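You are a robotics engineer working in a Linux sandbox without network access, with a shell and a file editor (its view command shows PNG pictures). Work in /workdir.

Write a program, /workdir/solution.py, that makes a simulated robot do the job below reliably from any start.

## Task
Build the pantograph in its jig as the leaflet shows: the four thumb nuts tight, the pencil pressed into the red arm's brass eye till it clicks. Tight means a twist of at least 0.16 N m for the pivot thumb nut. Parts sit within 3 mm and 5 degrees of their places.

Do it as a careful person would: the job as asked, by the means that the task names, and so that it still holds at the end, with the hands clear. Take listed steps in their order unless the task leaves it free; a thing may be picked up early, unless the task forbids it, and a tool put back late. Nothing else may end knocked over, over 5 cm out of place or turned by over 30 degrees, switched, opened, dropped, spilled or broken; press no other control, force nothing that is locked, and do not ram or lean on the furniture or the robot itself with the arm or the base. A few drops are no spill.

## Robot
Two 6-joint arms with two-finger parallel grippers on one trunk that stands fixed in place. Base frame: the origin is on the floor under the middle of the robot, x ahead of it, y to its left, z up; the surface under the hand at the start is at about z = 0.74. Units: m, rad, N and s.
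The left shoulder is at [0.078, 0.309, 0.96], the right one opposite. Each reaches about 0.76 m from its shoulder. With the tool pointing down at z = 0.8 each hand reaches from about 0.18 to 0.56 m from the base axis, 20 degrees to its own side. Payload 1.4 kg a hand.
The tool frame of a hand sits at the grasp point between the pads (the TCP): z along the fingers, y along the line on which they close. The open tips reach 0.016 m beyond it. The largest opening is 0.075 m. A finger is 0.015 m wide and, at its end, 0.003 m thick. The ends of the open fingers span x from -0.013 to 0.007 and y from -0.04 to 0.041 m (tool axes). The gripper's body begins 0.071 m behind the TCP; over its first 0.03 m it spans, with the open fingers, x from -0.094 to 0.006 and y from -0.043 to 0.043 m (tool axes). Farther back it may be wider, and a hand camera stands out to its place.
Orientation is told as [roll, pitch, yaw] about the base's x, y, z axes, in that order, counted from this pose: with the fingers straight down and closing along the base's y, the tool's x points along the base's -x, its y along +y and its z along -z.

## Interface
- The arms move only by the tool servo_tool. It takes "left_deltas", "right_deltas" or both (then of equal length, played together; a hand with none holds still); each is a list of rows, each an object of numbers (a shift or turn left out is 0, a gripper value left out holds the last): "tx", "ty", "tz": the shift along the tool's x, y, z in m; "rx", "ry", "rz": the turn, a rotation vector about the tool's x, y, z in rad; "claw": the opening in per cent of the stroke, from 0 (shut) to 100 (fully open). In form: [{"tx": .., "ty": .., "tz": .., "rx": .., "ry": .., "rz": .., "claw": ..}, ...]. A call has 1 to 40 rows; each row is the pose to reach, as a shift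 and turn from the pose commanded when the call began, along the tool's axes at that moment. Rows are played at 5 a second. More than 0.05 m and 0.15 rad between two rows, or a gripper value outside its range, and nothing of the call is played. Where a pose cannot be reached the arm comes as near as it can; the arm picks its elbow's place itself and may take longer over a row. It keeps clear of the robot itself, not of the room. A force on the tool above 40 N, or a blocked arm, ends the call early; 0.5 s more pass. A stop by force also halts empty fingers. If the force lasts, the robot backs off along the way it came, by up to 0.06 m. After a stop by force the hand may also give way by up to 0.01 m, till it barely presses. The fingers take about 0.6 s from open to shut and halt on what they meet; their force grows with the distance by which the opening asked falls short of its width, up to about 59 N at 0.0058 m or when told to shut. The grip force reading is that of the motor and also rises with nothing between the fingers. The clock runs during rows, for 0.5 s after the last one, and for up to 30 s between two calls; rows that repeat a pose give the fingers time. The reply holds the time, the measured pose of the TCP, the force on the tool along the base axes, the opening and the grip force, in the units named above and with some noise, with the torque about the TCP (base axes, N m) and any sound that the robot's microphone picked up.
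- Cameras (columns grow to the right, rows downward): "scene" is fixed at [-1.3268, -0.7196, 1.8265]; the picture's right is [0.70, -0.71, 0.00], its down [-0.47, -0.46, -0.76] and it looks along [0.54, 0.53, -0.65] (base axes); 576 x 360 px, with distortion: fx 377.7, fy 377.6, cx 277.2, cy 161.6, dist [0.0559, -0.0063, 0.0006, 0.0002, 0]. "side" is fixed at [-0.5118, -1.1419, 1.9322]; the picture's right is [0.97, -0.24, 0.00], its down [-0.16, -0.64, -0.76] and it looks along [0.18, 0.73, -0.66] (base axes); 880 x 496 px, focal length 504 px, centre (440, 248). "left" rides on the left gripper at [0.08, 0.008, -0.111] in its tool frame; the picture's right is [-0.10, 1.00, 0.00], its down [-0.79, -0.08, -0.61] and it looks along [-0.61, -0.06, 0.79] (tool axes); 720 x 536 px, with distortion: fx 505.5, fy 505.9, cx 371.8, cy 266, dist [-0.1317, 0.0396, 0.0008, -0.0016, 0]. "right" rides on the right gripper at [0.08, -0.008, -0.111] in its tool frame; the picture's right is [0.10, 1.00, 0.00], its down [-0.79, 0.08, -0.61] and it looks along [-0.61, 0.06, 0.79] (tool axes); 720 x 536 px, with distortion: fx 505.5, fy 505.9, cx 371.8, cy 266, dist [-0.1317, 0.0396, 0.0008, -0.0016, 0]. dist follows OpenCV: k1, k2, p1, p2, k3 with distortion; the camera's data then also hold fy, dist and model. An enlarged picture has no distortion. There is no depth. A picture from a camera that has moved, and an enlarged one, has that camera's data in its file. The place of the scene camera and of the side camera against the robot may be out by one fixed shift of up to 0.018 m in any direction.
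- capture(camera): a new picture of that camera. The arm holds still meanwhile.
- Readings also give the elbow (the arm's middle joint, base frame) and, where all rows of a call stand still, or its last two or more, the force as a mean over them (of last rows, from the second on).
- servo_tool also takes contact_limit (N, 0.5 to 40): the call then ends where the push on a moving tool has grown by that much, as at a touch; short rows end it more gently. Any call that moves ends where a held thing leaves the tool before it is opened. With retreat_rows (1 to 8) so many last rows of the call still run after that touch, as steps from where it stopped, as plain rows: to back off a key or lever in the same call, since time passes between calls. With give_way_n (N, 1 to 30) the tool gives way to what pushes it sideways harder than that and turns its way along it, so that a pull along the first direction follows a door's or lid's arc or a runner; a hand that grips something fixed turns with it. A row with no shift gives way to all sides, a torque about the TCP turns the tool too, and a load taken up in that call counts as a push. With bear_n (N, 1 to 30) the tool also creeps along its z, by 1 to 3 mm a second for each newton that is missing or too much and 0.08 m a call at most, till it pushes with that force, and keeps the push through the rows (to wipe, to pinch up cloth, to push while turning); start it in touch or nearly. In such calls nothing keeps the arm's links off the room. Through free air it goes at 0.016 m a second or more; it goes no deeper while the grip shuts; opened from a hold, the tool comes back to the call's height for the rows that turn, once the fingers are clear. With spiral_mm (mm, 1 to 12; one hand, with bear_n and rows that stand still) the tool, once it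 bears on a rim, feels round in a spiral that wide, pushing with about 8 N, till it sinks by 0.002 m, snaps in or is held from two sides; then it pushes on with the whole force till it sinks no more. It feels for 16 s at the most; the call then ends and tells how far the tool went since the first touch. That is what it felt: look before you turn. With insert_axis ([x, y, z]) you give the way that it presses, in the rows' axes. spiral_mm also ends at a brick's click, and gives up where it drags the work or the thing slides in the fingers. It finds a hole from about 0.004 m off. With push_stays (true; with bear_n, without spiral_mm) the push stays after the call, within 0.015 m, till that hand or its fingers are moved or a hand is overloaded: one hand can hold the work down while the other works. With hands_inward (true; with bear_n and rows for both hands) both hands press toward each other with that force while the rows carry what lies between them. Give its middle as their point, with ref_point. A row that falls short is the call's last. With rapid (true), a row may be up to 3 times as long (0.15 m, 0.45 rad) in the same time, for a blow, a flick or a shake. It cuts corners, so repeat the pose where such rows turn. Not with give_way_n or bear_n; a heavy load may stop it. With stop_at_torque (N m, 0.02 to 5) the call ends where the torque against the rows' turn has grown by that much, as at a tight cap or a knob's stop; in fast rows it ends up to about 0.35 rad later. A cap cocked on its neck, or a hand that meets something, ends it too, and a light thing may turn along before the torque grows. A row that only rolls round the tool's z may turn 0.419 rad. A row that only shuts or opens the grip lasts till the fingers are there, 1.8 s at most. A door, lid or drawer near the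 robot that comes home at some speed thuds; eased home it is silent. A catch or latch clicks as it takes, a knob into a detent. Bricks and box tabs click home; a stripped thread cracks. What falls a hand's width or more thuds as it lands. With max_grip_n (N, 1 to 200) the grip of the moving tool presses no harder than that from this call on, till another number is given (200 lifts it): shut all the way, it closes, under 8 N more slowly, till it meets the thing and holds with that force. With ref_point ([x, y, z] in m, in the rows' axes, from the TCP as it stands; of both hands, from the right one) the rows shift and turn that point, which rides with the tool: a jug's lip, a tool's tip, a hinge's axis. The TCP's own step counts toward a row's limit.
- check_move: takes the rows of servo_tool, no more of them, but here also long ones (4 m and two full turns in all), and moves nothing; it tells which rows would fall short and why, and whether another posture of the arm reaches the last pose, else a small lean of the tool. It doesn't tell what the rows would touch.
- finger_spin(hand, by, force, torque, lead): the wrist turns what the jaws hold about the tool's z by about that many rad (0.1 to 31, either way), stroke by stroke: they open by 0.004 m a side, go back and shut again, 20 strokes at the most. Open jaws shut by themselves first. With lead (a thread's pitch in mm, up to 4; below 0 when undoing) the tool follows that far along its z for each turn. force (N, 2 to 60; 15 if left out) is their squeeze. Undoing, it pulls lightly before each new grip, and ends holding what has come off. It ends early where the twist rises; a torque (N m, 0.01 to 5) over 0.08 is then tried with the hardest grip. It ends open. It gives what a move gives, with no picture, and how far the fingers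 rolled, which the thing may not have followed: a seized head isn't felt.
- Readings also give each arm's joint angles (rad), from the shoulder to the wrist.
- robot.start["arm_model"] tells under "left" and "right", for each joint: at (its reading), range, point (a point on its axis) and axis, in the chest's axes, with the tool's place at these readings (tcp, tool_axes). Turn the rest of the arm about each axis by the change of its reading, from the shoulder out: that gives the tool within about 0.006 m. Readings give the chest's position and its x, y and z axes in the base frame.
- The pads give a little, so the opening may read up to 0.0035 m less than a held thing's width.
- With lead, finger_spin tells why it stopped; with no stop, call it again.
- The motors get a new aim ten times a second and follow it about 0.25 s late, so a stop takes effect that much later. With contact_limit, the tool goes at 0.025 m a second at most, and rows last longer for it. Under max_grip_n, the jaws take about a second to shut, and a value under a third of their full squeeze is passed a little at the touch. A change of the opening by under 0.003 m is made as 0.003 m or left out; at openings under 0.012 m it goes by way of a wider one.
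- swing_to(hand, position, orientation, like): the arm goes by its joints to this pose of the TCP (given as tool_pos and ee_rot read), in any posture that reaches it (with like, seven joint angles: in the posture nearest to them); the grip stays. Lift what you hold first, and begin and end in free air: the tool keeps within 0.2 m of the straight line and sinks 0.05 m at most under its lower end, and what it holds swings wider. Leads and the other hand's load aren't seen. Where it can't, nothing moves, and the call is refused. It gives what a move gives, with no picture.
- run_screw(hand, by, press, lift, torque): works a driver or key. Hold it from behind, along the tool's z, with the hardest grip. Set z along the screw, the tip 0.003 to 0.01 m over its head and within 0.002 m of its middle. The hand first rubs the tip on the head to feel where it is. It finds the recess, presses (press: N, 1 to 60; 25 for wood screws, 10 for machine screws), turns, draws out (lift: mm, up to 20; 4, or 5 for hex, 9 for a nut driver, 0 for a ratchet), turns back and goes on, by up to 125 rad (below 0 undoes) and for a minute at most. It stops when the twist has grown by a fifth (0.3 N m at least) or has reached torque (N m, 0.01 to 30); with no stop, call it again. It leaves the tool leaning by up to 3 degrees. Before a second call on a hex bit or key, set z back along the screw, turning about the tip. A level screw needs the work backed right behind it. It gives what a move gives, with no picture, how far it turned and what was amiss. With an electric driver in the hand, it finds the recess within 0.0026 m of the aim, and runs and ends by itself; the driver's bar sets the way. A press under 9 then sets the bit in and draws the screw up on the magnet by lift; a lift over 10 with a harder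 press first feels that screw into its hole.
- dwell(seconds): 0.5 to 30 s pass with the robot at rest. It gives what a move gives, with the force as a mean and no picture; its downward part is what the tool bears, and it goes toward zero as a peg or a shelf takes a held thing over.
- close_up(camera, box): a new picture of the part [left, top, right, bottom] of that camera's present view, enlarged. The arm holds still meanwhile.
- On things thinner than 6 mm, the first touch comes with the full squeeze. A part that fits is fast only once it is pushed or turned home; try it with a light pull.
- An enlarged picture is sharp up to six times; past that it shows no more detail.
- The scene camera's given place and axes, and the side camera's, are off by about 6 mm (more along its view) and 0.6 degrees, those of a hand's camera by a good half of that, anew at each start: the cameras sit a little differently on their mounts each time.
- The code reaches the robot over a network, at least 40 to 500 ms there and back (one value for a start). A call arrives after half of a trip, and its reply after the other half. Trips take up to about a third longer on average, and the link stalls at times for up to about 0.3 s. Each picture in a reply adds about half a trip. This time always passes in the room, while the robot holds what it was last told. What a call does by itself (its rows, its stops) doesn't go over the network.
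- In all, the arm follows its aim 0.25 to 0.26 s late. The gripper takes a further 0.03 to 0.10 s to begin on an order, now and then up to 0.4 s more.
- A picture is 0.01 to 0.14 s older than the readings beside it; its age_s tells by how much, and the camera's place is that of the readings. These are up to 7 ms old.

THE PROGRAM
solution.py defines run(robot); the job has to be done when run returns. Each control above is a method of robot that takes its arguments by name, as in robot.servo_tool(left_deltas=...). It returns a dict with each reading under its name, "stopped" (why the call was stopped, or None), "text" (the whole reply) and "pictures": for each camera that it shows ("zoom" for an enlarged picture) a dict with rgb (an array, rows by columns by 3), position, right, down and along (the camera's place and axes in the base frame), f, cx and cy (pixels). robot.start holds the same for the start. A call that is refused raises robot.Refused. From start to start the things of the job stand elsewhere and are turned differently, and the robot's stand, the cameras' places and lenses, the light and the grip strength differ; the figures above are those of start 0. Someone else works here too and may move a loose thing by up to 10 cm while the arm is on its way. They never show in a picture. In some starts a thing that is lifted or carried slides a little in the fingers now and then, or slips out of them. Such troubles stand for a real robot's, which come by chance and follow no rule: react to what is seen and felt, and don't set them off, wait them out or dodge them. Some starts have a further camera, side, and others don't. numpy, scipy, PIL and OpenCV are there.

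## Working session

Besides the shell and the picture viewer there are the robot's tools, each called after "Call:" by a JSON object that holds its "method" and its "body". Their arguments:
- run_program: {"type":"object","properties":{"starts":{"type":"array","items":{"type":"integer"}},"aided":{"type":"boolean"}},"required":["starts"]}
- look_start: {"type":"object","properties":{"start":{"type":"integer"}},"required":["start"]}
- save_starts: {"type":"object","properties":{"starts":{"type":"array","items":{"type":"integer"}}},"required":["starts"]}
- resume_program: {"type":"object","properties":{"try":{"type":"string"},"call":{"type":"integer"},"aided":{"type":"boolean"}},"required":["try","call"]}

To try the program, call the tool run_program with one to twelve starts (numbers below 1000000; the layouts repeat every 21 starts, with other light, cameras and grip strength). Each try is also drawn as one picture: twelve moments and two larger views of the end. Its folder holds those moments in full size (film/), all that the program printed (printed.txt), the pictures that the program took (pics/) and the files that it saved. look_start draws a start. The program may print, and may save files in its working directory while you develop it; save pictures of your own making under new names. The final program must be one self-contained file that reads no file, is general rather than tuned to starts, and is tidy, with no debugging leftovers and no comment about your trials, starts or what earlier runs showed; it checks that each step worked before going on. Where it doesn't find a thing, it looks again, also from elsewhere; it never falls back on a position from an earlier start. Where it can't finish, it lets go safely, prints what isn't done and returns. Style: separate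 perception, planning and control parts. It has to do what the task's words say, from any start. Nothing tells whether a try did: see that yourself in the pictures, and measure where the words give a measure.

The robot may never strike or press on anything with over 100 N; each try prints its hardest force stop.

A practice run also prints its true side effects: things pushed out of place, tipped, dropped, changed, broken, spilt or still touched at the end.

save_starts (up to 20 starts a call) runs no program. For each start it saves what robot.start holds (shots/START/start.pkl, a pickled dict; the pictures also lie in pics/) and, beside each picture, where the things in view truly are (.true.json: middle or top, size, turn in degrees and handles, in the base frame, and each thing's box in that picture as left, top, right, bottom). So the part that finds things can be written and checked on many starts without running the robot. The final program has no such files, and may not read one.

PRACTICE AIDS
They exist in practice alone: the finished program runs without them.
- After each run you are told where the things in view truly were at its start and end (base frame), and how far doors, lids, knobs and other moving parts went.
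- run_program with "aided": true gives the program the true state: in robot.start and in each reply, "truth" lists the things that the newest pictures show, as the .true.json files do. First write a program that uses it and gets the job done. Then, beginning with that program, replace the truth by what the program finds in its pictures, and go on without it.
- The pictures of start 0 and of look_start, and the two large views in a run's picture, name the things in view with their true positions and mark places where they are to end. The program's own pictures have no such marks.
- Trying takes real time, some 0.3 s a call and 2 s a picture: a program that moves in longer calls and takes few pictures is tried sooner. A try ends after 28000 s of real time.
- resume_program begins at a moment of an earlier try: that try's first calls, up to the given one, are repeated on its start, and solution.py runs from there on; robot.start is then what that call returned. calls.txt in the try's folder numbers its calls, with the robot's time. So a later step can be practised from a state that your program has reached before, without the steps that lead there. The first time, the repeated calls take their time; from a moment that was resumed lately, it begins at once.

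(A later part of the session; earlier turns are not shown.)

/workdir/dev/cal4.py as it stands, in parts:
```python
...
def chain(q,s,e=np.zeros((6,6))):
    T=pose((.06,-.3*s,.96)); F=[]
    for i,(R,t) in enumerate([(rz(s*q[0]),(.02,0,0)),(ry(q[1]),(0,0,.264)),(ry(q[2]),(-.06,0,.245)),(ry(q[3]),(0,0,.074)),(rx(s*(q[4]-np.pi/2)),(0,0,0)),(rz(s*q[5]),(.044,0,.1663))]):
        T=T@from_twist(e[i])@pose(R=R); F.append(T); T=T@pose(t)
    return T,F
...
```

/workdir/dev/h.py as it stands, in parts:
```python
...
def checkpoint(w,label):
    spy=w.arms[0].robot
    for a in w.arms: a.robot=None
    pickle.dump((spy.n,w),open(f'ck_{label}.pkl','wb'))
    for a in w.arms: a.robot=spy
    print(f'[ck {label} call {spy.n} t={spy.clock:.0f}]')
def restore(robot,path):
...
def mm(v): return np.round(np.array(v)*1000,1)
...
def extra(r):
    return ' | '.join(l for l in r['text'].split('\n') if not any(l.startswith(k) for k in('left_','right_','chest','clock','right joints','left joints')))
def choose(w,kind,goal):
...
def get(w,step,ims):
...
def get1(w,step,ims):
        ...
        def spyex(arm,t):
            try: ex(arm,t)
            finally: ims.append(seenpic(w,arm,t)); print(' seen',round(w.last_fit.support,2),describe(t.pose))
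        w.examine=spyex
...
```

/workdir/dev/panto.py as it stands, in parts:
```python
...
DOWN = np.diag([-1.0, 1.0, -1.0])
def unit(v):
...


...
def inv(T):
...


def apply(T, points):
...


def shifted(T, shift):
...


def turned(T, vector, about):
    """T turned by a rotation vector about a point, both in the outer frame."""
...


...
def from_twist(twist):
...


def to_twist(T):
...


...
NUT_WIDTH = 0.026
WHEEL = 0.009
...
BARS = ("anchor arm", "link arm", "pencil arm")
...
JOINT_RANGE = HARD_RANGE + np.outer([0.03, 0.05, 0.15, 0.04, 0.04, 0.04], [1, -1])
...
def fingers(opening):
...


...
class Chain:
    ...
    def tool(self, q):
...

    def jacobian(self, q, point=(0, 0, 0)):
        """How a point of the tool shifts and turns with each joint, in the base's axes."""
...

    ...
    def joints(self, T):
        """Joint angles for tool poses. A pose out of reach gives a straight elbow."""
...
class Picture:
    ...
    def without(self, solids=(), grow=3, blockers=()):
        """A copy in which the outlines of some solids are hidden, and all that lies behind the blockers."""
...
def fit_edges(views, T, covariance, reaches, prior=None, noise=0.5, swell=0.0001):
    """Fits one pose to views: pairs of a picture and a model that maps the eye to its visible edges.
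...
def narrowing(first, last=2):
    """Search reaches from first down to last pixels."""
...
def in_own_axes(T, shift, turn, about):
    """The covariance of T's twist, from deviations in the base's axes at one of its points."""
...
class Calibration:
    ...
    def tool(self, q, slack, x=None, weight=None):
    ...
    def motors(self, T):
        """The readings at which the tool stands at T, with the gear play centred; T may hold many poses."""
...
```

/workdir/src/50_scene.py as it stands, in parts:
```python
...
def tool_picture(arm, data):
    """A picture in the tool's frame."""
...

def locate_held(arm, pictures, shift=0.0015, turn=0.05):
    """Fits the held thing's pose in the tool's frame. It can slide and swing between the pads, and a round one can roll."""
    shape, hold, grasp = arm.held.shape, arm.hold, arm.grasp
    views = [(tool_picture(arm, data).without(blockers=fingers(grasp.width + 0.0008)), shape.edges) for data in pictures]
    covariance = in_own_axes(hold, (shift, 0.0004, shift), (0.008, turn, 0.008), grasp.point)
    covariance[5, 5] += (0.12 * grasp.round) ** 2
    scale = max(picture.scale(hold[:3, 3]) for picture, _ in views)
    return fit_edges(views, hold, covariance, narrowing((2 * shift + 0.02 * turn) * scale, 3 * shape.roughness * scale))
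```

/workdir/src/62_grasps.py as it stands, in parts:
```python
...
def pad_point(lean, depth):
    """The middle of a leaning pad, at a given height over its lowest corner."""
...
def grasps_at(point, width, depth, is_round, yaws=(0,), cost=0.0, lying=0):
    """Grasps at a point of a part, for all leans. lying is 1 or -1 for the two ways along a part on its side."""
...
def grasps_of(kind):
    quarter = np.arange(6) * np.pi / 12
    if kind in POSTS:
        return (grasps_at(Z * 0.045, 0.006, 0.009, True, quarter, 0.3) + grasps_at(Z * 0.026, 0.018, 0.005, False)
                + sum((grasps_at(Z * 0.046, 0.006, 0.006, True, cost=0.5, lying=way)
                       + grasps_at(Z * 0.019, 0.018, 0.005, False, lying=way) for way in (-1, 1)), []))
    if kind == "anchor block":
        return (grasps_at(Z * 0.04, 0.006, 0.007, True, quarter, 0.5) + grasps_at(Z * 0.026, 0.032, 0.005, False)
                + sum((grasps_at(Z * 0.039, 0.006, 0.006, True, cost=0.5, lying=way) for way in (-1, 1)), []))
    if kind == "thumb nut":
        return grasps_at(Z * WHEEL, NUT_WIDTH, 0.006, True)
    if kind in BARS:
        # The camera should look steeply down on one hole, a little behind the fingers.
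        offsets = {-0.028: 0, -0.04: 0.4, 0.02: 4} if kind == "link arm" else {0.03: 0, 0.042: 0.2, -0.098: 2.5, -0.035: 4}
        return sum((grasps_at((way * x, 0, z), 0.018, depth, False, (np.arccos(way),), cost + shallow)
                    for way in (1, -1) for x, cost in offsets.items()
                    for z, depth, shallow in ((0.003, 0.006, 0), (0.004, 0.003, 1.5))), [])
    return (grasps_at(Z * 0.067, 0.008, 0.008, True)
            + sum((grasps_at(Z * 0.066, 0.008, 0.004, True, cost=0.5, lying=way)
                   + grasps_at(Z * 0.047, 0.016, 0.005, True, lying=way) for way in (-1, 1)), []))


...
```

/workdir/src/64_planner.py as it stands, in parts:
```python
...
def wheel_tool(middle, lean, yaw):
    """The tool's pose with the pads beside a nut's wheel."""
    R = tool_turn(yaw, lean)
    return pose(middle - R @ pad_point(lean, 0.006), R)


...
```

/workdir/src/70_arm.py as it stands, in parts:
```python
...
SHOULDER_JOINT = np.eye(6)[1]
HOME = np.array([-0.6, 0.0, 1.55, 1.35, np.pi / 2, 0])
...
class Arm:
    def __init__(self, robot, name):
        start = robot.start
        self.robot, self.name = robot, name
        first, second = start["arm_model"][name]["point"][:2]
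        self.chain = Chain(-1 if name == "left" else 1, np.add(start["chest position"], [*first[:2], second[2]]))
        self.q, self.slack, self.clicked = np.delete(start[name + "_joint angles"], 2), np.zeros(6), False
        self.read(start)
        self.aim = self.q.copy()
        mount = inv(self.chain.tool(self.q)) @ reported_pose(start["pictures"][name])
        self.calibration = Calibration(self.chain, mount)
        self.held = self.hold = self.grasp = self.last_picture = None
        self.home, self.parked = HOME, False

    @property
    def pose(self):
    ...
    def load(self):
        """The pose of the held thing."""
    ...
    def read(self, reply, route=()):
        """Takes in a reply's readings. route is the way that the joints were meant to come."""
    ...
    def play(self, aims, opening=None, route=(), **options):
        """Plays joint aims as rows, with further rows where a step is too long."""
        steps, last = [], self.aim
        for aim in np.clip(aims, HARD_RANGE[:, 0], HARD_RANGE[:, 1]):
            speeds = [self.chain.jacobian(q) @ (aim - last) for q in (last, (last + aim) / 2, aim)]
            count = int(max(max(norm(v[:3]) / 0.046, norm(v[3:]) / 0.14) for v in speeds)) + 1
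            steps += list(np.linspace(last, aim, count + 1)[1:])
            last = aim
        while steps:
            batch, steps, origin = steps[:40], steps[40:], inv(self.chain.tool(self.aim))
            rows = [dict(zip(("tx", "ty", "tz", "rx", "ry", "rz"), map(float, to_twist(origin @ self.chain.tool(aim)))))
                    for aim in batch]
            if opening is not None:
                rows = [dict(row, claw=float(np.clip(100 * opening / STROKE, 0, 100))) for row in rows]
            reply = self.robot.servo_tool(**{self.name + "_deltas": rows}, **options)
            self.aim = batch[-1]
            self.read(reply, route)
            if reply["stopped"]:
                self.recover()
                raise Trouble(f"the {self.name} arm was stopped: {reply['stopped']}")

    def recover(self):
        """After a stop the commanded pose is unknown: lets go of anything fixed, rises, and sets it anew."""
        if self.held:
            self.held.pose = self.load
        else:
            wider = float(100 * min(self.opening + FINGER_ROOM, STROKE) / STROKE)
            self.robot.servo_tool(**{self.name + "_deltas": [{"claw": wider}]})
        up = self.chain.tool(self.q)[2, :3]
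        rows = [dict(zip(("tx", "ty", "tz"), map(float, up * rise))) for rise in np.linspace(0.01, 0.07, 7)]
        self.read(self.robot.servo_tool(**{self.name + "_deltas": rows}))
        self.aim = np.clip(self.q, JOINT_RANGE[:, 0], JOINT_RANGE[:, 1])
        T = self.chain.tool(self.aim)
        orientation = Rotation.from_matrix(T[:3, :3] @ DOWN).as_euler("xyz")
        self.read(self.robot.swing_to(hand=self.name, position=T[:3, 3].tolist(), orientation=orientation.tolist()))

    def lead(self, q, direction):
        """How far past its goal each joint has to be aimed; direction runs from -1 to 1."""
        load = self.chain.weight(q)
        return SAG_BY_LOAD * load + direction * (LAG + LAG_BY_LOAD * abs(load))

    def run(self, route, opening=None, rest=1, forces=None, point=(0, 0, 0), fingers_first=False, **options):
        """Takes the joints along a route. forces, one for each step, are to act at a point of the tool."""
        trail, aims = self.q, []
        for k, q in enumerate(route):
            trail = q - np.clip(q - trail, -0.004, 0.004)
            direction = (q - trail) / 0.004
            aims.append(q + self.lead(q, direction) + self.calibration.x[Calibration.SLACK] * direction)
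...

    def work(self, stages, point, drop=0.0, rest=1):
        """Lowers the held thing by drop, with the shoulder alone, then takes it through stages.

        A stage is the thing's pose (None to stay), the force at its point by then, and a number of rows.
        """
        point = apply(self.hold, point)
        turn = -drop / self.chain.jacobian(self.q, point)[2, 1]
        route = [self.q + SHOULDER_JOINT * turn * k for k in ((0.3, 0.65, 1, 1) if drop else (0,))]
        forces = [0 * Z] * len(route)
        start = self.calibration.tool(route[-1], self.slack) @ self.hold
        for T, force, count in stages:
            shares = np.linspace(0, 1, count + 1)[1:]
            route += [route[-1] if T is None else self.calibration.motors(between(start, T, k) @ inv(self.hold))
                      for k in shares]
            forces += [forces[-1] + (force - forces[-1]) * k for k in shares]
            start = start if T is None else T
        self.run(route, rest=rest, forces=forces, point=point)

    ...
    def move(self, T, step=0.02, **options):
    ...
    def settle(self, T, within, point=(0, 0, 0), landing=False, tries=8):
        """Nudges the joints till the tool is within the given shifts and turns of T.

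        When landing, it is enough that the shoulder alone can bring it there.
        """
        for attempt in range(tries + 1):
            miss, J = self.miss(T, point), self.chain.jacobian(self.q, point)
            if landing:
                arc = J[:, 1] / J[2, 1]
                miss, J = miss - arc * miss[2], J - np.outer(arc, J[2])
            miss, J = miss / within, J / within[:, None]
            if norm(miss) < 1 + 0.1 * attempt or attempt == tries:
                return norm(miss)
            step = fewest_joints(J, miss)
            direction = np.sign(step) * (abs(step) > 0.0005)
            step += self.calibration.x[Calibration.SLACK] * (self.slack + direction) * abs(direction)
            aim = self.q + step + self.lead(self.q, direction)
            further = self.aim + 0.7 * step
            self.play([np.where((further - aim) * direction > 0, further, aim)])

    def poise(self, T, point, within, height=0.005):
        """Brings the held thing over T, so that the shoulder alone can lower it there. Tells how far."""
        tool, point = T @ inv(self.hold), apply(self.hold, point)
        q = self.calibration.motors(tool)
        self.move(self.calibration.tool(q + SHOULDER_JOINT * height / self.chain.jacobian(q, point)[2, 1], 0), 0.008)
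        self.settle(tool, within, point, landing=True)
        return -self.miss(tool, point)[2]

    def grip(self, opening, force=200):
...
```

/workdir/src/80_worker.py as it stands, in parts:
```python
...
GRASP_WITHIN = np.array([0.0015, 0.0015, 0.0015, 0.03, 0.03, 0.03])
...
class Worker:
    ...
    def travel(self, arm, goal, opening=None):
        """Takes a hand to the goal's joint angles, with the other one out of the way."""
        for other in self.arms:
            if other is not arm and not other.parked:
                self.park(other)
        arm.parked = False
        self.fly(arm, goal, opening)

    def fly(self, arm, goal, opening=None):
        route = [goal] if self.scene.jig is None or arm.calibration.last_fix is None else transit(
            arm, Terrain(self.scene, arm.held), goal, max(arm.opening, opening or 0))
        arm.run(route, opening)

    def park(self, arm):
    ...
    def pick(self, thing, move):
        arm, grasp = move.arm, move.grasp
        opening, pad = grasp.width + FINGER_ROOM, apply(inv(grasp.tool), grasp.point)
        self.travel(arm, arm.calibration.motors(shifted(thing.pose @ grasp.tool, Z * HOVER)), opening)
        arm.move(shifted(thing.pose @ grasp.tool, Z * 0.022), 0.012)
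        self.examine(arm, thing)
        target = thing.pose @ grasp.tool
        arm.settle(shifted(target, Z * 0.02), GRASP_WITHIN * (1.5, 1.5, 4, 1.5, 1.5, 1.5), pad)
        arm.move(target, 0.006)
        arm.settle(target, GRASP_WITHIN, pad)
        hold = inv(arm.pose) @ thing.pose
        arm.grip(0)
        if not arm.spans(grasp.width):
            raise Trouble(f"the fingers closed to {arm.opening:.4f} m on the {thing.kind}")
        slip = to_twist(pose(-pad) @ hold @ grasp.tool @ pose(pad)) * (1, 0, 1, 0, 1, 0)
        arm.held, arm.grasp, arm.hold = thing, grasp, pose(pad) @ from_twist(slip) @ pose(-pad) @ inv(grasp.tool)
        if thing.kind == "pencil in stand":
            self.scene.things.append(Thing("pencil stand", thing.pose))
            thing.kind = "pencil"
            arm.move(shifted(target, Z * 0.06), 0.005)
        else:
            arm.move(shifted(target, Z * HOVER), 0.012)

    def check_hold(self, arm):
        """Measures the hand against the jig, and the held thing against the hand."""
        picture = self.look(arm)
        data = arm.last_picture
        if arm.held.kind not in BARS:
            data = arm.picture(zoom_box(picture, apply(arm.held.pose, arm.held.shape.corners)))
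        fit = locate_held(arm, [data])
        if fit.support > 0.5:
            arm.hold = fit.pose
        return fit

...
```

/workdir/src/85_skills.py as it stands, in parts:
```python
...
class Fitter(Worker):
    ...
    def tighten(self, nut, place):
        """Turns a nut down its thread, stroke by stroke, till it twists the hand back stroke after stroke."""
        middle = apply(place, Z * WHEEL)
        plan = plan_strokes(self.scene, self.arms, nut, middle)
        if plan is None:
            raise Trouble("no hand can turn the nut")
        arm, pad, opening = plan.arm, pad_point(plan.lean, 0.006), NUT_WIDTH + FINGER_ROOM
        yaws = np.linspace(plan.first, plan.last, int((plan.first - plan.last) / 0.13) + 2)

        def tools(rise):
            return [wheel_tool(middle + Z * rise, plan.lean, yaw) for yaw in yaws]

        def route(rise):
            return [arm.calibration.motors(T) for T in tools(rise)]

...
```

```bash
cd /workdir; cat > dev/rp.py <<'EOF'
exec(open('/workdir/dev/h.py').read())
d,ck,name,lo,hi=sys.argv[1:6]
n0,w=pickle.load(open(f'{d}/{ck}.pkl','rb')); arm=[a for a in w.arms if a.name==name][0]; aim=arm.aim; q0=arm.q
for n,nm,kw,r in pickle.load(open(f'{d}/log.pkl','rb')):
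    if n>n0 and nm=='servo_tool' and name+'_deltas' in kw:
        row=kw[name+'_deltas'][-1]; T=arm.chain.tool(aim)@from_twist(np.array([row.get(k,0) for k in('tx','ty','tz','rx','ry','rz')]))
        new=arm.chain.joints(T); q=np.delete(r[name+'_joint angles'],2)
        if int(lo)<=n<=int(hi): print(n,'q',mm(q).round(),'daim',mm(new-aim).round(),'dq',mm(q-q0).round(),'aim-q',mm(new-q).round(),'lead+',mm(arm.lead(q,1)).round(),'-',mm(arm.lead(q,-1)).round())
        aim,q0=new,q
EOF
python dev/rp.py runs/031_start1 ck_on_far_nut left 486 503
```

```text
487 q [ 407. 1127.  649.  997. 1073. -908.] daim [1018. 1132. -834. -421. -529. -908.] dq [1010. 1138. -897. -362. -502. -911.] aim-q [  2. -16.  80. -53. -17. -13.] lead+ [ 6. 27. 13. 15. 14. 12.] - [ -6. -35. -19. -13. -14. -12.]
488 q [ 494.  901. 1197.  435. 1574.  -16.] daim [  96. -266.  528. -543.  534.  929.] dq [  87. -226.  548. -562.  501.  892.] aim-q [ 11. -55.  61. -34.  16.  24.] lead+ [ 6. 26. 13. 18. 12. 12.] - [ -6. -34. -19. -14. -12. -12.]
490 q [ 585. 1124.  728.  920. 2073.  881.] daim [  95.  278. -475.  510.  503.  900.] dq [  91.  223. -469.  485.  499.  897.] aim-q [15. -1. 55. -9. 20. 28.] lead+ [ 6. 27. 13. 15. 14. 12.] - [ -6. -35. -19. -13. -14. -12.]
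492 q [ 586. 1119.  752.  881. 2077.  892.] daim [  1. -48.  73. -86.  -1.  -1.] dq [  1.  -5.  24. -39.   4.  11.] aim-q [ 15. -44. 104. -56.  15.  16.] lead+ [ 6. 27. 13. 16. 14. 12.] - [ -6. -35. -19. -13. -14. -12.]
493 q [ 581. 1126.  785.  873. 2058.  892.] daim [-15.  40.  44. -10. -55. -16.] dq [ -5.   7.  33.  -8. -19.   0.] aim-q [  5. -11. 115. -58. -22.  -0.] lead+ [ 6. 27. 13. 15. 14. 12.] - [ -6. -35. -19. -13. -14. -12.]
494 q [ 581. 1134.  810.  897. 2042.  899.] daim [ -5.   7.  15.  60. -10.  18.] dq [  0.   8.  25.  24. -16.   7.] aim-q [  0. -12. 105. -23. -15.  11.] lead+ [ 6. 27. 13. 15. 14. 12.] - [ -6. -35. -19. -13. -14. -12.]
495 q [ 581. 1140.  707.  906. 2042.  902.] daim [  -1.  -35. -108.  -19.   16.  -11.] dq [   0.    6. -103.    9.    0.    3.] aim-q [ -0. -53. 100. -51.   1.  -3.] lead+ [ 6. 27. 13. 16. 13. 12.] - [ -6. -36. -19. -13. -13. -12.]
496 q [ 581. 1161.  700.  906. 2053.  902.] daim [ 0. 49. 47. -3. -0.  3.] dq [ 0. 21. -7.  0. 11.  0.] aim-q [ -0. -25. 154. -54. -10.   0.] lead+ [ 6. 27. 13. 16. 13. 12.] - [ -6. -36. -19. -13. -13. -12.]
497 q [ 581. 1159.  703.  922. 2058.  901.] daim [  1.  20.  25.  92. -10.   0.] dq [ 0. -2.  3. 16.  5. -1.] aim-q [  1.  -3. 176.  22. -26.   2.] lead+ [ 6. 27. 13. 15. 14. 12.] - [ -6. -36. -19. -13. -14. -12.]
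498 q [ 590. 1155.  731.  901. 2117.  901.] daim [ 15.  -1.  26. -20.  48.  -2.] dq [  9.  -4.  28. -21.  59.   0.] aim-q [  6.   0. 175.  22. -36.  -0.] lead+ [ 6. 27. 13. 15. 14. 12.] - [ -6. -36. -19. -13. -14. -12.]
499 q [ 590. 1150.  747.  892. 2124.  904.] daim [ -6.  -4.  10.  13. -35.  20.] dq [ 0. -5. 16. -9.  7.  3.] aim-q [  0.   1. 169.  45. -79.  17.] lead+ [ 6. 27. 13. 15. 14. 12.] - [ -6. -36. -19. -13. -14. -12.]
500 q [ 586. 1136.  770.  881. 2108.  911.] daim [ -0.  -6.   8.  13. -40.   4.] dq [ -4. -14.  23. -11. -16.   7.] aim-q [   4.   10.  153.   69. -102.   15.] lead+ [ 6. 27. 13. 15. 14. 12.] - [ -6. -35. -19. -13. -14. -12.]
501 q [ 396. 1138.  761.  843. 1066. -899.] daim [ -197.     7.   -86.   -92.  -939. -1847.] dq [ -190.     2.    -9.   -38. -1042. -1810.] aim-q [ -3.  15.  77.  15.   0. -22.] lead+ [ 6. 27. 13. 16. 14. 12.] - [ -6. -36. -19. -13. -14. -12.]
502 q [ 391. 1141.  752.  855. 1058. -909.] daim [ 0. -0.  0. -0.  0.  0.] dq [ -5.   3.  -9.  12.  -8. -10.] aim-q [  2.  12.  86.   3.   8. -12.] lead+ [ 6. 27. 13. 16. 14. 12.] - [ -6. -36. -19. -13. -14. -12.]
503 q [ 393. 1227.  368. 1126. 1058. -908.] daim [   3.   16. -285.  193.   -1.   16.] dq [   2.   86. -384.  271.    0.    1.] aim-q [  3. -58. 184. -75.   7.   3.] lead+ [ 6. 28. 13. 16. 14. 12.] - [ -6. -36. -19. -13. -14. -12.]
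```

```bash
cd /workdir; cat > dev/rp2.py <<'EOF'
exec(open('/workdir/dev/h.py').read())
for ck in ('021_start1/ck_prep','021_start1/ck_right','021_start1/ck_tracer','021_start1/ck_lower_link','023_start1/ck_upper_link','031_start1/ck_on_far_nut'):
    n,w=pickle.load(open(f'runs/{ck}.pkl','rb'))
    for a in w.arms: print(ck,a.name,mm(a.q).round(),'aim-q',mm(a.aim-a.q).round(),mm(a.lead(a.q,1)).round(),mm(a.lead(a.q,-1)).round())
for d in ('021_start1','023_start1','031_start1'):
    for n,nm,kw,r in pickle.load(open(f'runs/{d}/log.pkl','rb')):
        e=[l for l in r.get('text','').split('\n') if 'reach' in l]
        if e: print(d,n,len(kw.get('left_deltas',kw.get('right_deltas',[]))),e)
EOF
python dev/rp2.py; python dev/rp.py runs/031_start1 ck_on_far_nut left 486 486;  python dev/rp.py runs/031_start1 ck_on_far_nut right 486 487
```

```text
021_start1/ck_prep right [-614.   -5. 1573. 1356. 1571.  -10.] aim-q [  5. -15. -11.   9. -14.  23.] [ 6. 16. 13. 14. 12. 12.] [ -6. -19. -18. -13. -12. -12.]
021_start1/ck_prep left [-215.  566. 1333. 1367. 1552.  188.] aim-q [  1. -27.  10.  16. -11.  -8.] [ 6. 22. 13. 12. 12. 12.] [ -6. -28. -18. -13. -12. -12.]
021_start1/ck_right right [ 496.  442. 2065.  -87. 1381. -215.] aim-q [  0. -24. -16.  12.   6.  -6.] [ 6. 21. 13. 18. 13. 12.] [ -6. -26. -18. -14. -13. -12.]
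021_start1/ck_right left [-602.  -11. 1559. 1340. 1581.    2.] aim-q [ -7.  -9.   4.  -3.   4. -15.] [ 6. 16. 13. 14. 12. 12.] [ -6. -19. -18. -13. -12. -12.]
021_start1/ck_tracer right [-606.   -7. 1553. 1350. 1570.   -4.] aim-q [ -2. -12.  11.  15. -13.  16.] [ 6. 16. 13. 14. 12. 12.] [ -6. -19. -18. -13. -12. -12.]
021_start1/ck_tracer left [1050.  342. 2396. -316. 2416.  678.] aim-q [ -3. -25. -14.  16.  -9.   0.] [ 6. 18. 12. 18. 14. 12.] [ -6. -22. -16. -14. -14. -12.]
021_start1/ck_lower_link right [-606.   -7. 1553. 1350. 1570.   -4.] aim-q [ -2. -12.  11.  15. -13.  16.] [ 6. 16. 13. 14. 12. 12.] [ -6. -19. -18. -13. -12. -12.]
021_start1/ck_lower_link left [ 744.  852. 1226.  912. 1576.   40.] aim-q [  2. -34. -16.  11.   5.   4.] [ 6. 25. 13. 14. 12. 12.] [ -6. -32. -18. -12. -12. -12.]
023_start1/ck_upper_link right [-607.  -13. 1560. 1347. 1580.   -1.] aim-q [-1. -6.  4. 17.  5. 14.] [ 6. 16. 13. 14. 12. 12.] [ -6. -19. -18. -13. -12. -12.]
023_start1/ck_upper_link left [ 445.  775. 1404. 1109. 1296. 1121.] aim-q [ -1. -33. -13.  10.  -3.  -8.] [ 6. 23. 12. 12. 13. 12.] [ -6. -30. -17. -13. -13. -12.]
031_start1/ck_on_far_nut right [ 592. 1061.  826.  722. 1619.   42.] aim-q [  0. -42.  -4.   7.  -4.  -1.] [ 6. 27. 13. 17. 13. 12.] [ -6. -35. -20. -14. -13. -12.]
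031_start1/ck_on_far_nut left [-603.  -11. 1546. 1359. 1575.    3.] aim-q [ -6.  -9.  18.   6.  10. -16.] [ 6. 16. 13. 14. 12. 12.] [ -6. -19. -18. -13. -12. -12.]
486 q [-606.   -5. 1559. 1342. 1573.   -5.] daim [-1201. -1039.   741.   636.   -59.   -54.] dq [-1198. -1066.   733.   620.   -46.   -47.] aim-q [ -3. -14.   4.  23. -16.  -8.] lead+ [ 6. 16. 13. 14. 12. 12.] - [ -6. -19. -18. -13. -12. -12.]
```

```bash
cd /workdir; cp runs/021_start1/ck_lower_link.pkl runs/023_start1/; python dev/rp.py runs/023_start1 ck_lower_link left 257 396 | awk 'NR%6==0' | cut -c1-200;  cp runs/023_start1/ck_upper_link.pkl runs/031_start1/; python dev/rp.py runs/031_start1 ck_upper_link left 396 488; python - <<'EOF'
import pickle,numpy as np
np.set_printoptions(precision=1,suppress=True,linewidth=200)
for n,name,kw,r in pickle.load(open('runs/031_start1/log.pkl','rb')):
    if n==487:
        print(r['text'])
        for row in kw['left_deltas']: print(np.array(list(row.values()))*1000)
EOF
```

```text
265 q [-264.  670. 1803.  389. 1419. -480.] daim [ 0.  0. -0.  0.  0. -0.] dq [ 0.  0. -2.  0.  0.  0.] aim-q [ 2. -2. -1.  1. 13.  1.] lead+ [ 6. 22. 12. 15. 13. 12.] - [ -6. -28. -17. -13. -13. -12.
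272 q [-602.   -9. 1553. 1347. 1569.   -2.] daim [-1221.  -709.   107.   714.  -104.  -253.] dq [-1211.  -735.    80.   713.   -91.  -246.] aim-q [ -7. -11.  10.  18. -13. -12.] lead+ [ 6. 16. 13. 14.
349 q [-269. 1155. 1026. 1304. 1759. -496.] daim [ 0.  0.  0. -0.  0.  0.] dq [ 2.  0. -2.  2.  3.  0.] aim-q [ 5. -4. -0. 15. 15. -0.] lead+ [ 6. 25. 12. 13. 13. 12.] - [ -6. -33. -17. -15. -13. -12.
359 q [ 443.  808. 1464. 1004. 1285. 1124.] daim [-2.  3. -0. 12. -4. -3.] dq [-2.  0.  1.  2. -7. -3.] aim-q [  2.  -3.  -3.  -2. -14. -14.] lead+ [ 6. 23. 12. 12. 13. 12.] - [ -6. -30. -17. -13. -13
366 q [ 449.  803. 1449. 1019. 1297. 1124.] daim [ -0. -20. -19.  16. -26. -10.] dq [ 0.  0.  2. -2. -3. -9.] aim-q [ -0.  -3.  -4.   2. -17. -12.] lead+ [ 6. 23. 12. 12. 13. 12.] - [ -6. -30. -17. -1
373 q [ 445.  812. 1443. 1026. 1300. 1122.] daim [-19.  64.  40. -57. -11. -24.] dq [ -7.  11.   8. -26.  -4.  -7.] aim-q [ -4.  18.  17. -16. -18. -10.] lead+ [ 6. 23. 12. 12. 13. 12.] - [ -6. -30. -
379 q [ 449.  799. 1429. 1061. 1299. 1122.] daim [ 13.  18.  43. -46.  20.  20.] dq [  6.  -2.  19. -23.   6.   1.] aim-q [  8. -22.  16. -16.  12.  17.] lead+ [ 6. 23. 12. 12. 13. 12.] - [ -6. -30. -
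386 q [ 450.  803. 1426. 1061. 1297. 1122.] daim [13. -4. 25.  6. -1. 11.] dq [  5. -10.   2.   7.   2.   0.] aim-q [  6. -32.   9.  14.  -9.   7.] lead+ [ 6. 23. 12. 12. 13. 12.] - [ -6. -30. -17. -1
393 q [ 449.  852. 1463.  976. 1297. 1124.] daim [ -1.  33.   5. -17. -16.  -1.] dq [  0.  16.  14. -24.   0.   2.] aim-q [  2.  23.  14. -14.  -1.   7.] lead+ [ 6. 24. 12. 12. 13. 12.] - [ -6. -30. -
397 q [-602.  -10. 1546. 1358. 1574.    3.] daim [-1053.  -762.   172.   245.   292. -1127.] dq [-1047.  -785.   142.   249.   278. -1118.] aim-q [ -7. -10.  17.   7.  11. -16.] lead+ [ 6. 16. 13. 14. 12. 12.] - [ -6. -19. -18. -13. -12. -12.]
487 q [ 407. 1127.  649.  997. 1073. -908.] daim [1018. 1132. -834. -421. -529. -908.] dq [1009. 1137. -897. -361. -501. -911.] aim-q [  2. -16.  80. -53. -17. -13.] lead+ [ 6. 27. 13. 15. 14. 12.] - [ -6. -35. -19. -13. -14. -12.]
488 q [ 494.  901. 1197.  435. 1574.  -16.] daim [  96. -266.  528. -543.  534.  929.] dq [  87. -226.  548. -562.  501.  892.] aim-q [ 11. -55.  61. -34.  16.  24.] lead+ [ 6. 26. 13. 18. 12. 12.] - [ -6. -34. -19. -14. -12. -12.]
clock: 675.2
left_tool_pos: [0.5646, 0.0292, 0.8513]
left_ee_rot: [0.012, -0.609, -1.412]
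left_contact_force: [-1.3, 0.5, -0.3]
left_mean force: [-5.88, 1.76, -0.78]
left_ft_torque: [0.05, 0.03, 0.02]
left_opening: 0.038
left_finger_force: 0.0
left_joint angles: [0.407, 1.127, 0.0, 0.649, 0.997, 1.073, -0.908]
left_elbow: [0.297, 0.198, 1.0731]
right_tool_pos: [0.2881, -0.4588, 1.0447]
right_ee_rot: [-0.002, -0.246, -0.6]
right_contact_force: [1.9, -0.6, 2.1]
right_mean force: [2.1, -0.97, 1.0]
right_ft_torque: [0.01, -0.02, -0.02]
right_opening: 0.0384
right_finger_force: 0.1
right_joint angles: [-0.607, -0.007, 0.0, 1.56, 1.342, 1.573, -0.005]
right_elbow: [0.0752, -0.31, 1.224]
left joints allow a turn about the tool's z of: [1.047, -0.175]
chest position: [0.0002, 0.0, 0.9598]
chest axes: [[1.0, 0.0, 0.0], [0.0, 1.0, 0.0], [0.0, 0.0, 1.0]]
stops so far: 1, the hardest at 40 N
[   -6.1    -3.9    -2.1    11.5   -18.    -11.  50666.7]
[  -27.8   -24.7     7.1    62.9   -35.3   101.  50666.7]
[  -40.9   -42.7    14.7    98.    -41.3   191.  50666.7]
[  -52.8   -62.2    22.7   133.3   -47.7   281.  50666.7]
[  -63.2   -83.     31.    168.7   -54.6   371.  50666.7]
[  -72.1  -105.1    39.7   204.3   -61.9   460.8 50666.7]
[  -79.4  -128.4    48.6   240.2   -69.8   550.5 50666.7]
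[  -84.9  -152.7    57.8   276.3   -78.2   640.1 50666.7]
[  -88.5  -177.9    67.2   312.8   -87.1   729.4 50666.7]
[  -90.2  -204.     76.7   349.8   -96.5   818.5 50666.7]
[  -89.9  -230.6    86.4   387.2  -106.5   907.3 50666.7]
[  -87.4  -257.7    96.1   425.1  -117.    995.7 50666.7]
[  -82.7  -285.1   105.9   463.7  -128.2  1083.7 50666.7]
[  -75.9  -312.7   115.7   502.9  -139.9  1171.3 50666.7]
[  -66.8  -340.2   125.5   542.8  -152.3  1258.3 50666.7]
[  -55.5  -367.4   135.2   583.5  -165.4  1344.8 50666.7]
[  -42.   -394.2   144.8   625.2  -179.1  1430.7 50666.7]
[  -26.2  -420.5   154.3   667.8  -193.5  1515.8 50666.7]
[   -8.3  -445.9   163.7   711.4  -208.7  1600.2 50666.7]
[   11.7  -470.3   172.9   756.2  -224.6  1683.7 50666.7]
[   33.7  -493.5   181.9   802.2  -241.3  1766.2 50666.7]
[   57.6  -515.4   190.8   849.6  -258.8  1847.7 50666.7]
[   57.6  -515.4   190.8   849.6  -258.8  1847.7 50666.7]
[   57.6  -515.4   190.8   849.6  -258.8  1847.7 50666.7]
```

```bash
cd /workdir; python - <<'EOF'
def sub(path,a,b,n=1):
    s=open(path).read(); assert s.count(a)>=1,(path,a); open(path,'w').write(s.replace(a,b) if n==0 else s.replace(a,b,n))
p='src/70_arm.py'
sub(p,'''        self.read(self.robot.servo_tool(**{self.name + "_deltas": rows}))
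        self.aim = np.clip(self.q, JOINT_RANGE[:, 0], JOINT_RANGE[:, 1])
        T = self.chain.tool(self.aim)
        orientation = Rotation.from_matrix(T[:3, :3] @ DOWN).as_euler("xyz")
        self.read(self.robot.swing_to(hand=self.name, position=T[:3, 3].tolist(), orientation=orientation.tolist()))
''','''        self.read(self.robot.servo_tool(**{self.name + "_deltas": rows}))
        self.aim = self.q
        self.synchronise()

    def synchronise(self):
        """Rows count from the commanded pose, which stops and shortfalls change: this sets it outright."""
        aim = np.clip(self.q + self.lead(self.q, 0), JOINT_RANGE[:, 0], JOINT_RANGE[:, 1])
        T = self.chain.tool(aim)
        orientation = Rotation.from_matrix(T[:3, :3] @ DOWN).as_euler("xyz")
        try:
            self.read(self.robot.swing_to(hand=self.name, position=T[:3, 3].tolist(), orientation=orientation.tolist(),
                                          like=np.insert(aim, 2, 0).tolist()))
        except self.robot.Refused:
            self.in_step = False
        else:
            self.aim, self.in_step = aim, True
''')
sub(p,'''            self.read(reply, route)
''','''            self.read(reply, route)
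            self.in_step &= "out of reach" not in reply["text"]
''')
sub(p,"        self.home, self.parked = HOME, False\n","        self.home, self.parked, self.in_step = HOME, False, True\n")
sub(p,'''    def work(self, stages, point, drop=0.0, rest=1):
        """Lowers the held thing by drop, with the shoulder alone, then takes it through stages.
''','''    def lowering(self, drop, point):
        """A route on which the shoulder alone lowers a point of the tool."""
        turn = -drop / self.chain.jacobian(self.q, point)[2, 1]
        return [self.q + SHOULDER_JOINT * turn * k for k in ((0.3, 0.65, 1, 1) if drop else (0,))]

    def work(self, stages, point, drop=0.0, rest=1):
        """Lowers the held thing by drop, then takes it through stages.
''')
sub(p,'''        turn = -drop / self.chain.jacobian(self.q, point)[2, 1]
        route = [self.q + SHOULDER_JOINT * turn * k for k in ((0.3, 0.65, 1, 1) if drop else (0,))]
        forces =''','''        route = self.lowering(drop, point)
        forces =''')
sub(p,'''            further = self.aim + 0.7 * step
            self.play([np.where((further - aim) * direction > 0, further, aim)])
''','''            self.play([aim + direction * np.clip((self.aim + 0.7 * step - aim) * direction, 0, 0.015)])
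''')
sub(p,'''    def poise(self, T, point, within, height=0.005):
        """Brings the held thing over T, so that the shoulder alone can lower it there. Tells how far."""
        tool, point = T @ inv(self.hold), apply(self.hold, point)
        q = self.calibration.motors(tool)
''','''    def poise(self, T, point, within, height=0.005):
        """Brings the held thing, or else the tool, over T so that the shoulder alone can lower it there. Tells how far."""
        tool, point = (T @ inv(self.hold), apply(self.hold, point)) if self.held else (T, point)
        q = self.calibration.motors(tool)
''')
p='src/80_worker.py'
sub(p,'''        arm.parked = False
        self.fly(arm, goal, opening)

    def fly(self, arm, goal, opening=None):
''','''        self.fly(arm, goal, opening)

    def fly(self, arm, goal, opening=None):
        if arm.parked or not arm.in_step:
            arm.synchronise()
        arm.parked = False
''')
sub(p,'''        arm.move(target, 0.006)
        arm.settle(target, GRASP_WITHIN, pad)
        hold = inv(arm.pose) @ thing.pose
        arm.grip(0)
''','''        arm.run(arm.lowering(arm.poise(target, pad, GRASP_WITHIN, 0.006), pad))
        arm.grip(0)
''')
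sub(p,"slip = to_twist(pose(-pad) @ hold @ grasp.tool @ pose(pad))","slip = to_twist(inv(arm.pose @ pose(pad)) @ target @ pose(pad))")
sub('src/62_grasps.py',"grasps_at(Z * WHEEL, NUT_WIDTH, 0.006, True)","grasps_at(Z * WHEEL, NUT_WIDTH, WHEEL_DEPTH, True)")
sub('src/62_grasps.py',"LEANS = ","WHEEL_DEPTH = 0.005\nLEANS = ")
sub('src/64_planner.py',"pad_point(lean, 0.006)","pad_point(lean, WHEEL_DEPTH)")
sub('src/85_skills.py',"pad_point(plan.lean, 0.006)","pad_point(plan.lean, WHEEL_DEPTH)")
p='src/50_scene.py'
s=open(p).read(); i=s.index('def locate_held')
s=s[:i]+'''def locate_held(arm, data):
    """Fits the held thing's pose in the tool's frame. It can slide and swing between the pads, and a round one can roll."""
    shape, hold, grasp = arm.held.shape, arm.hold, arm.grasp
    picture = tool_picture(arm, data).without(blockers=fingers(grasp.width + 0.0008))
    pad = apply(hold, grasp.point)
    across = hold[:3, 0] if arm.held.kind in BARS else unit(np.cross(Y, pad - picture.eye))
    scale = picture.scale(hold[:3, 3])

    def fit_from(slide, swing, shift, turn):
        covariance = in_own_axes(hold, (shift, 0.0004, shift), (0.008, turn, 0.008), grasp.point)
        covariance[5, 5] += (0.12 * grasp.round) ** 2
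        guess = shifted(turned(hold, Y * swing, pad), across * slide)
        return fit_edges([(picture, shape.edges)], guess, covariance, narrowing(0.004 * scale, 3 * shape.roughness * scale), hold)

    near = fit_from(0, 0, 0.0015, 0.05)
    swings = (0,) if near.support > 0.7 else (0, -0.2, 0.2, -0.4, 0.4)
    far = max((fit_from(slide, swing, 0.004, 0.2) for slide in np.linspace(-0.01, 0.01, 5) for swing in swings),
              key=lambda fit: fit.support * fit.count ** 0.5)
    return far if far.support * far.count ** 0.5 > 1.06 * near.support * near.count ** 0.5 else near
'''
open(p,'w').write(s)
sub('src/80_worker.py',"locate_held(arm, [data])","locate_held(arm, data)")
sub('dev/h.py',"'left joints')","'left joints','stops so far')")
sub('dev/h.py',"round(w.last_fit.support,2),","")
sub('dev/h.py',"    for a in w.arms: a.robot=spy\n    return spy,w","    for a in w.arms: a.robot=spy; a.__dict__.setdefault('clicked',False); a.__dict__.setdefault('in_step',True)\n    return spy,w")
EOF
python dev/build.py
```

```text
(no output)
```

Call:
{"method": "resume_program", "body": {"try": "runs/023_start1", "call": 396, "aided": true}}

```text
start 1: the program ran to its end; ended at 821 s after 110 calls; force stops 0; side effects: none; picture: runs/032_start1/film.png
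truly, at the start (base frame, m): pivot post middle [0.662, -0.073, 0.767], turned -110.0 degrees; tracer post middle [0.331, -0.348, 0.749], turned 130.0 degrees; pivot post middle [0.404, -0.282, 0.767], turned -15.0 degrees; pivot post middle [0.644, -0.43, 0.767], turned -164.0 degrees; anchor block middle [0.619, -0.208, 0.763], turned -94.0 degrees; anchor arm middle [0.414, 0.329, 0.759], turned 166.0 degrees; link arm middle [0.424, 0.368, 0.759], turned 166.0 degrees; pencil arm middle [0.433, 0.407, 0.759], turned 166.0 degrees; link arm middle [0.442, 0.446, 0.759], turned 166.0 degrees; pivot thumb nut middle [0.371, -0.326, 0.747], turned 71.0 degrees; pivot thumb nut middle [0.301, -0.415, 0.747], turned -74.0 degrees; pivot thumb nut middle [0.51, -0.214, 0.747], turned 128.0 degrees; pivot thumb nut middle [0.734, -0.313, 0.747], turned -58.0 degrees; pantograph pencil middle [0.457, -0.427, 0.783], turned -82.0 degrees; arm rest middle [0.428, 0.388, 0.748], turned -104.0 degrees; post holder middle [0.515, -0.305, 0.749], turned -90.0 degrees
truly, at the end (base frame, m): pivot post middle [0.559, 0.03, 0.772], turned 0.0 degrees; anchor block middle [0.343, 0.21, 0.767], turned 0.0 degrees; anchor arm middle [0.454, 0.121, 0.785], turned 139.0 degrees; link arm middle [0.397, -0.015, 0.777], turned 140.0 degrees; pencil arm middle [0.457, -0.063, 0.8], turned -138.0 degrees; link arm middle [0.398, 0.073, 0.793], turned -141.0 degrees; pivot thumb nut middle [0.561, 0.031, 0.794], turned -67.0 degrees; pivot thumb nut middle [0.301, -0.415, 0.747], turned -74.0 degrees; pivot thumb nut middle [0.734, -0.313, 0.747], turned -58.0 degrees; pantograph pencil middle [0.457, -0.427, 0.783], turned -82.0 degrees; leaflet middle [0.801, -0.046, 0.873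], turned -94.0 degrees; pencil stand middle [0.457, -0.427, 0.762], turned -82.0 degrees; arm rest middle [0.427, 0.388, 0.748], turned -103.0 degrees; post holder middle [0.515, -0.305, 0.749], turned -90.0 degrees
far nut right final 3.0 0.026 [ 365.7 -317.1  758.6] lean 35 yaw -0 -> [553.7  36.8 804.7] lean 35 yaw 30
 seen [ 370.5 -317.   740. ] yaw -0 tilt 0.4
TROUBLE the thumb nut is not where it was
far nut right final 3.0 0.026 [ 363.8 -246.6  758.7] lean 35 yaw 15 -> [553.7  36.8 804.7] lean 35 yaw 30
 seen [ 370.9 -244.5  739.3] yaw 0 tilt 0.3
[420 596s]   hold 0.85 65 [ 1.3  0.3  0.1 -1.4 -5.2  1.8] 0.0247
 held 0.0247 0.85 65 [ 1.3  0.3  0.1 -1.4 -5.2  1.8]
[423 597s]   hold 0.91 65 [ 1.1  0.3  0.4 -5.1  0.6 -1.1] 0.0247
[427 602s]   work [213.6  -0.5  35.8] tilt 0.6 [-0.8, -1.2, 5.1] 
[431 605s]   hold 0.89 65 [ 1.   0.3  0.6 -6.5 -4.7 -1.6] 0.0247
[435 611s]   work [214.   -0.4  35.8] tilt 0.3 [1.3, 1.3, 5.6] 
[439 614s]   hold 0.86 65 [ 1.   0.3  0.7 -7.1 -7.5 -1.9] 0.0247
[444 620s]   work [215.1  -0.7  30. ] tilt 0.1 [-0.9, -0.3, 2.5] 
  truth ([0.557, 0.03, 0.799], 86.0, 0, [0.792, 0.806])
[ck on_far_nut call 447 t=623]
left 2.184160071261102 [ 35.   22.9 -80.2]
[457 647s]   stroke 0.07 0.0251 [-6.9, 2.0, 1.8] 
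[459 656s]   stroke 0.07 0.0247 [-6.4, 1.1, 1.4] 
[461 665s]   stroke 0.07 0.0243 [-5.8, 1.2, 2.1] 
[463 673s]   stroke 0.04 0.0251 [-6.8, 2.3, 2.6] 
[465 682s]   stroke 0.05 0.0247 [-6.7, 1.4, 1.9] 
[467 690s]   stroke 0.07 0.0247 [-6.5, 1.7, 1.5] 
[469 699s]   stroke 0.11 0.0251 [-6.9, 2.5, 2.6] 
[471 707s]   stroke 0.02 0.0243 [-5.6, 1.8, 1.8] 
[473 716s]   stroke 0.11 0.0247 [-7.4, 2.3, 2.5] 
[475 725s]   stroke 0.05 0.0251 [-7.0, 1.7, 2.0] 
[477 734s]   stroke 0.04 0.0243 [-6.7, 2.7, 2.7] 
[479 742s]   stroke 0.09 0.0247 [-6.3, 1.6, 2.0] 
[481 751s]   stroke 0.05 0.0247 [-6.9, 1.2, 2.3] 
[483 760s]   stroke 0.07 0.0243 [-6.6, 2.0, 3.2] 
[486 769s]   stroke 0.06 0.0251 [-3.8, 1.6, 2.1] 
[488 778s]   stroke 0.1 0.0247 [-6.1, 2.0, 1.8] 
[490 786s]   stroke 0.08 0.0243 [-6.5, 1.0, 3.2] 
[492 795s]   stroke 0.09 0.0251 [-7.2, 2.8, 2.6] 
[494 803s]   stroke 0.06 0.0247 [-6.7, 2.1, 1.9] 
[504 819s]   stroke 0.0 0.0 [-8.6, 5.7, 4.7] 
Traceback (most recent call last):
  File "solution.py", line 14, in run
    arm=w.tighten(t,m.goal)
  File "/workdir/dev/panto.py", line 1976, in tighten
    raise Trouble("the nut does not come tight")
panto.Trouble: the nut does not come tight
```

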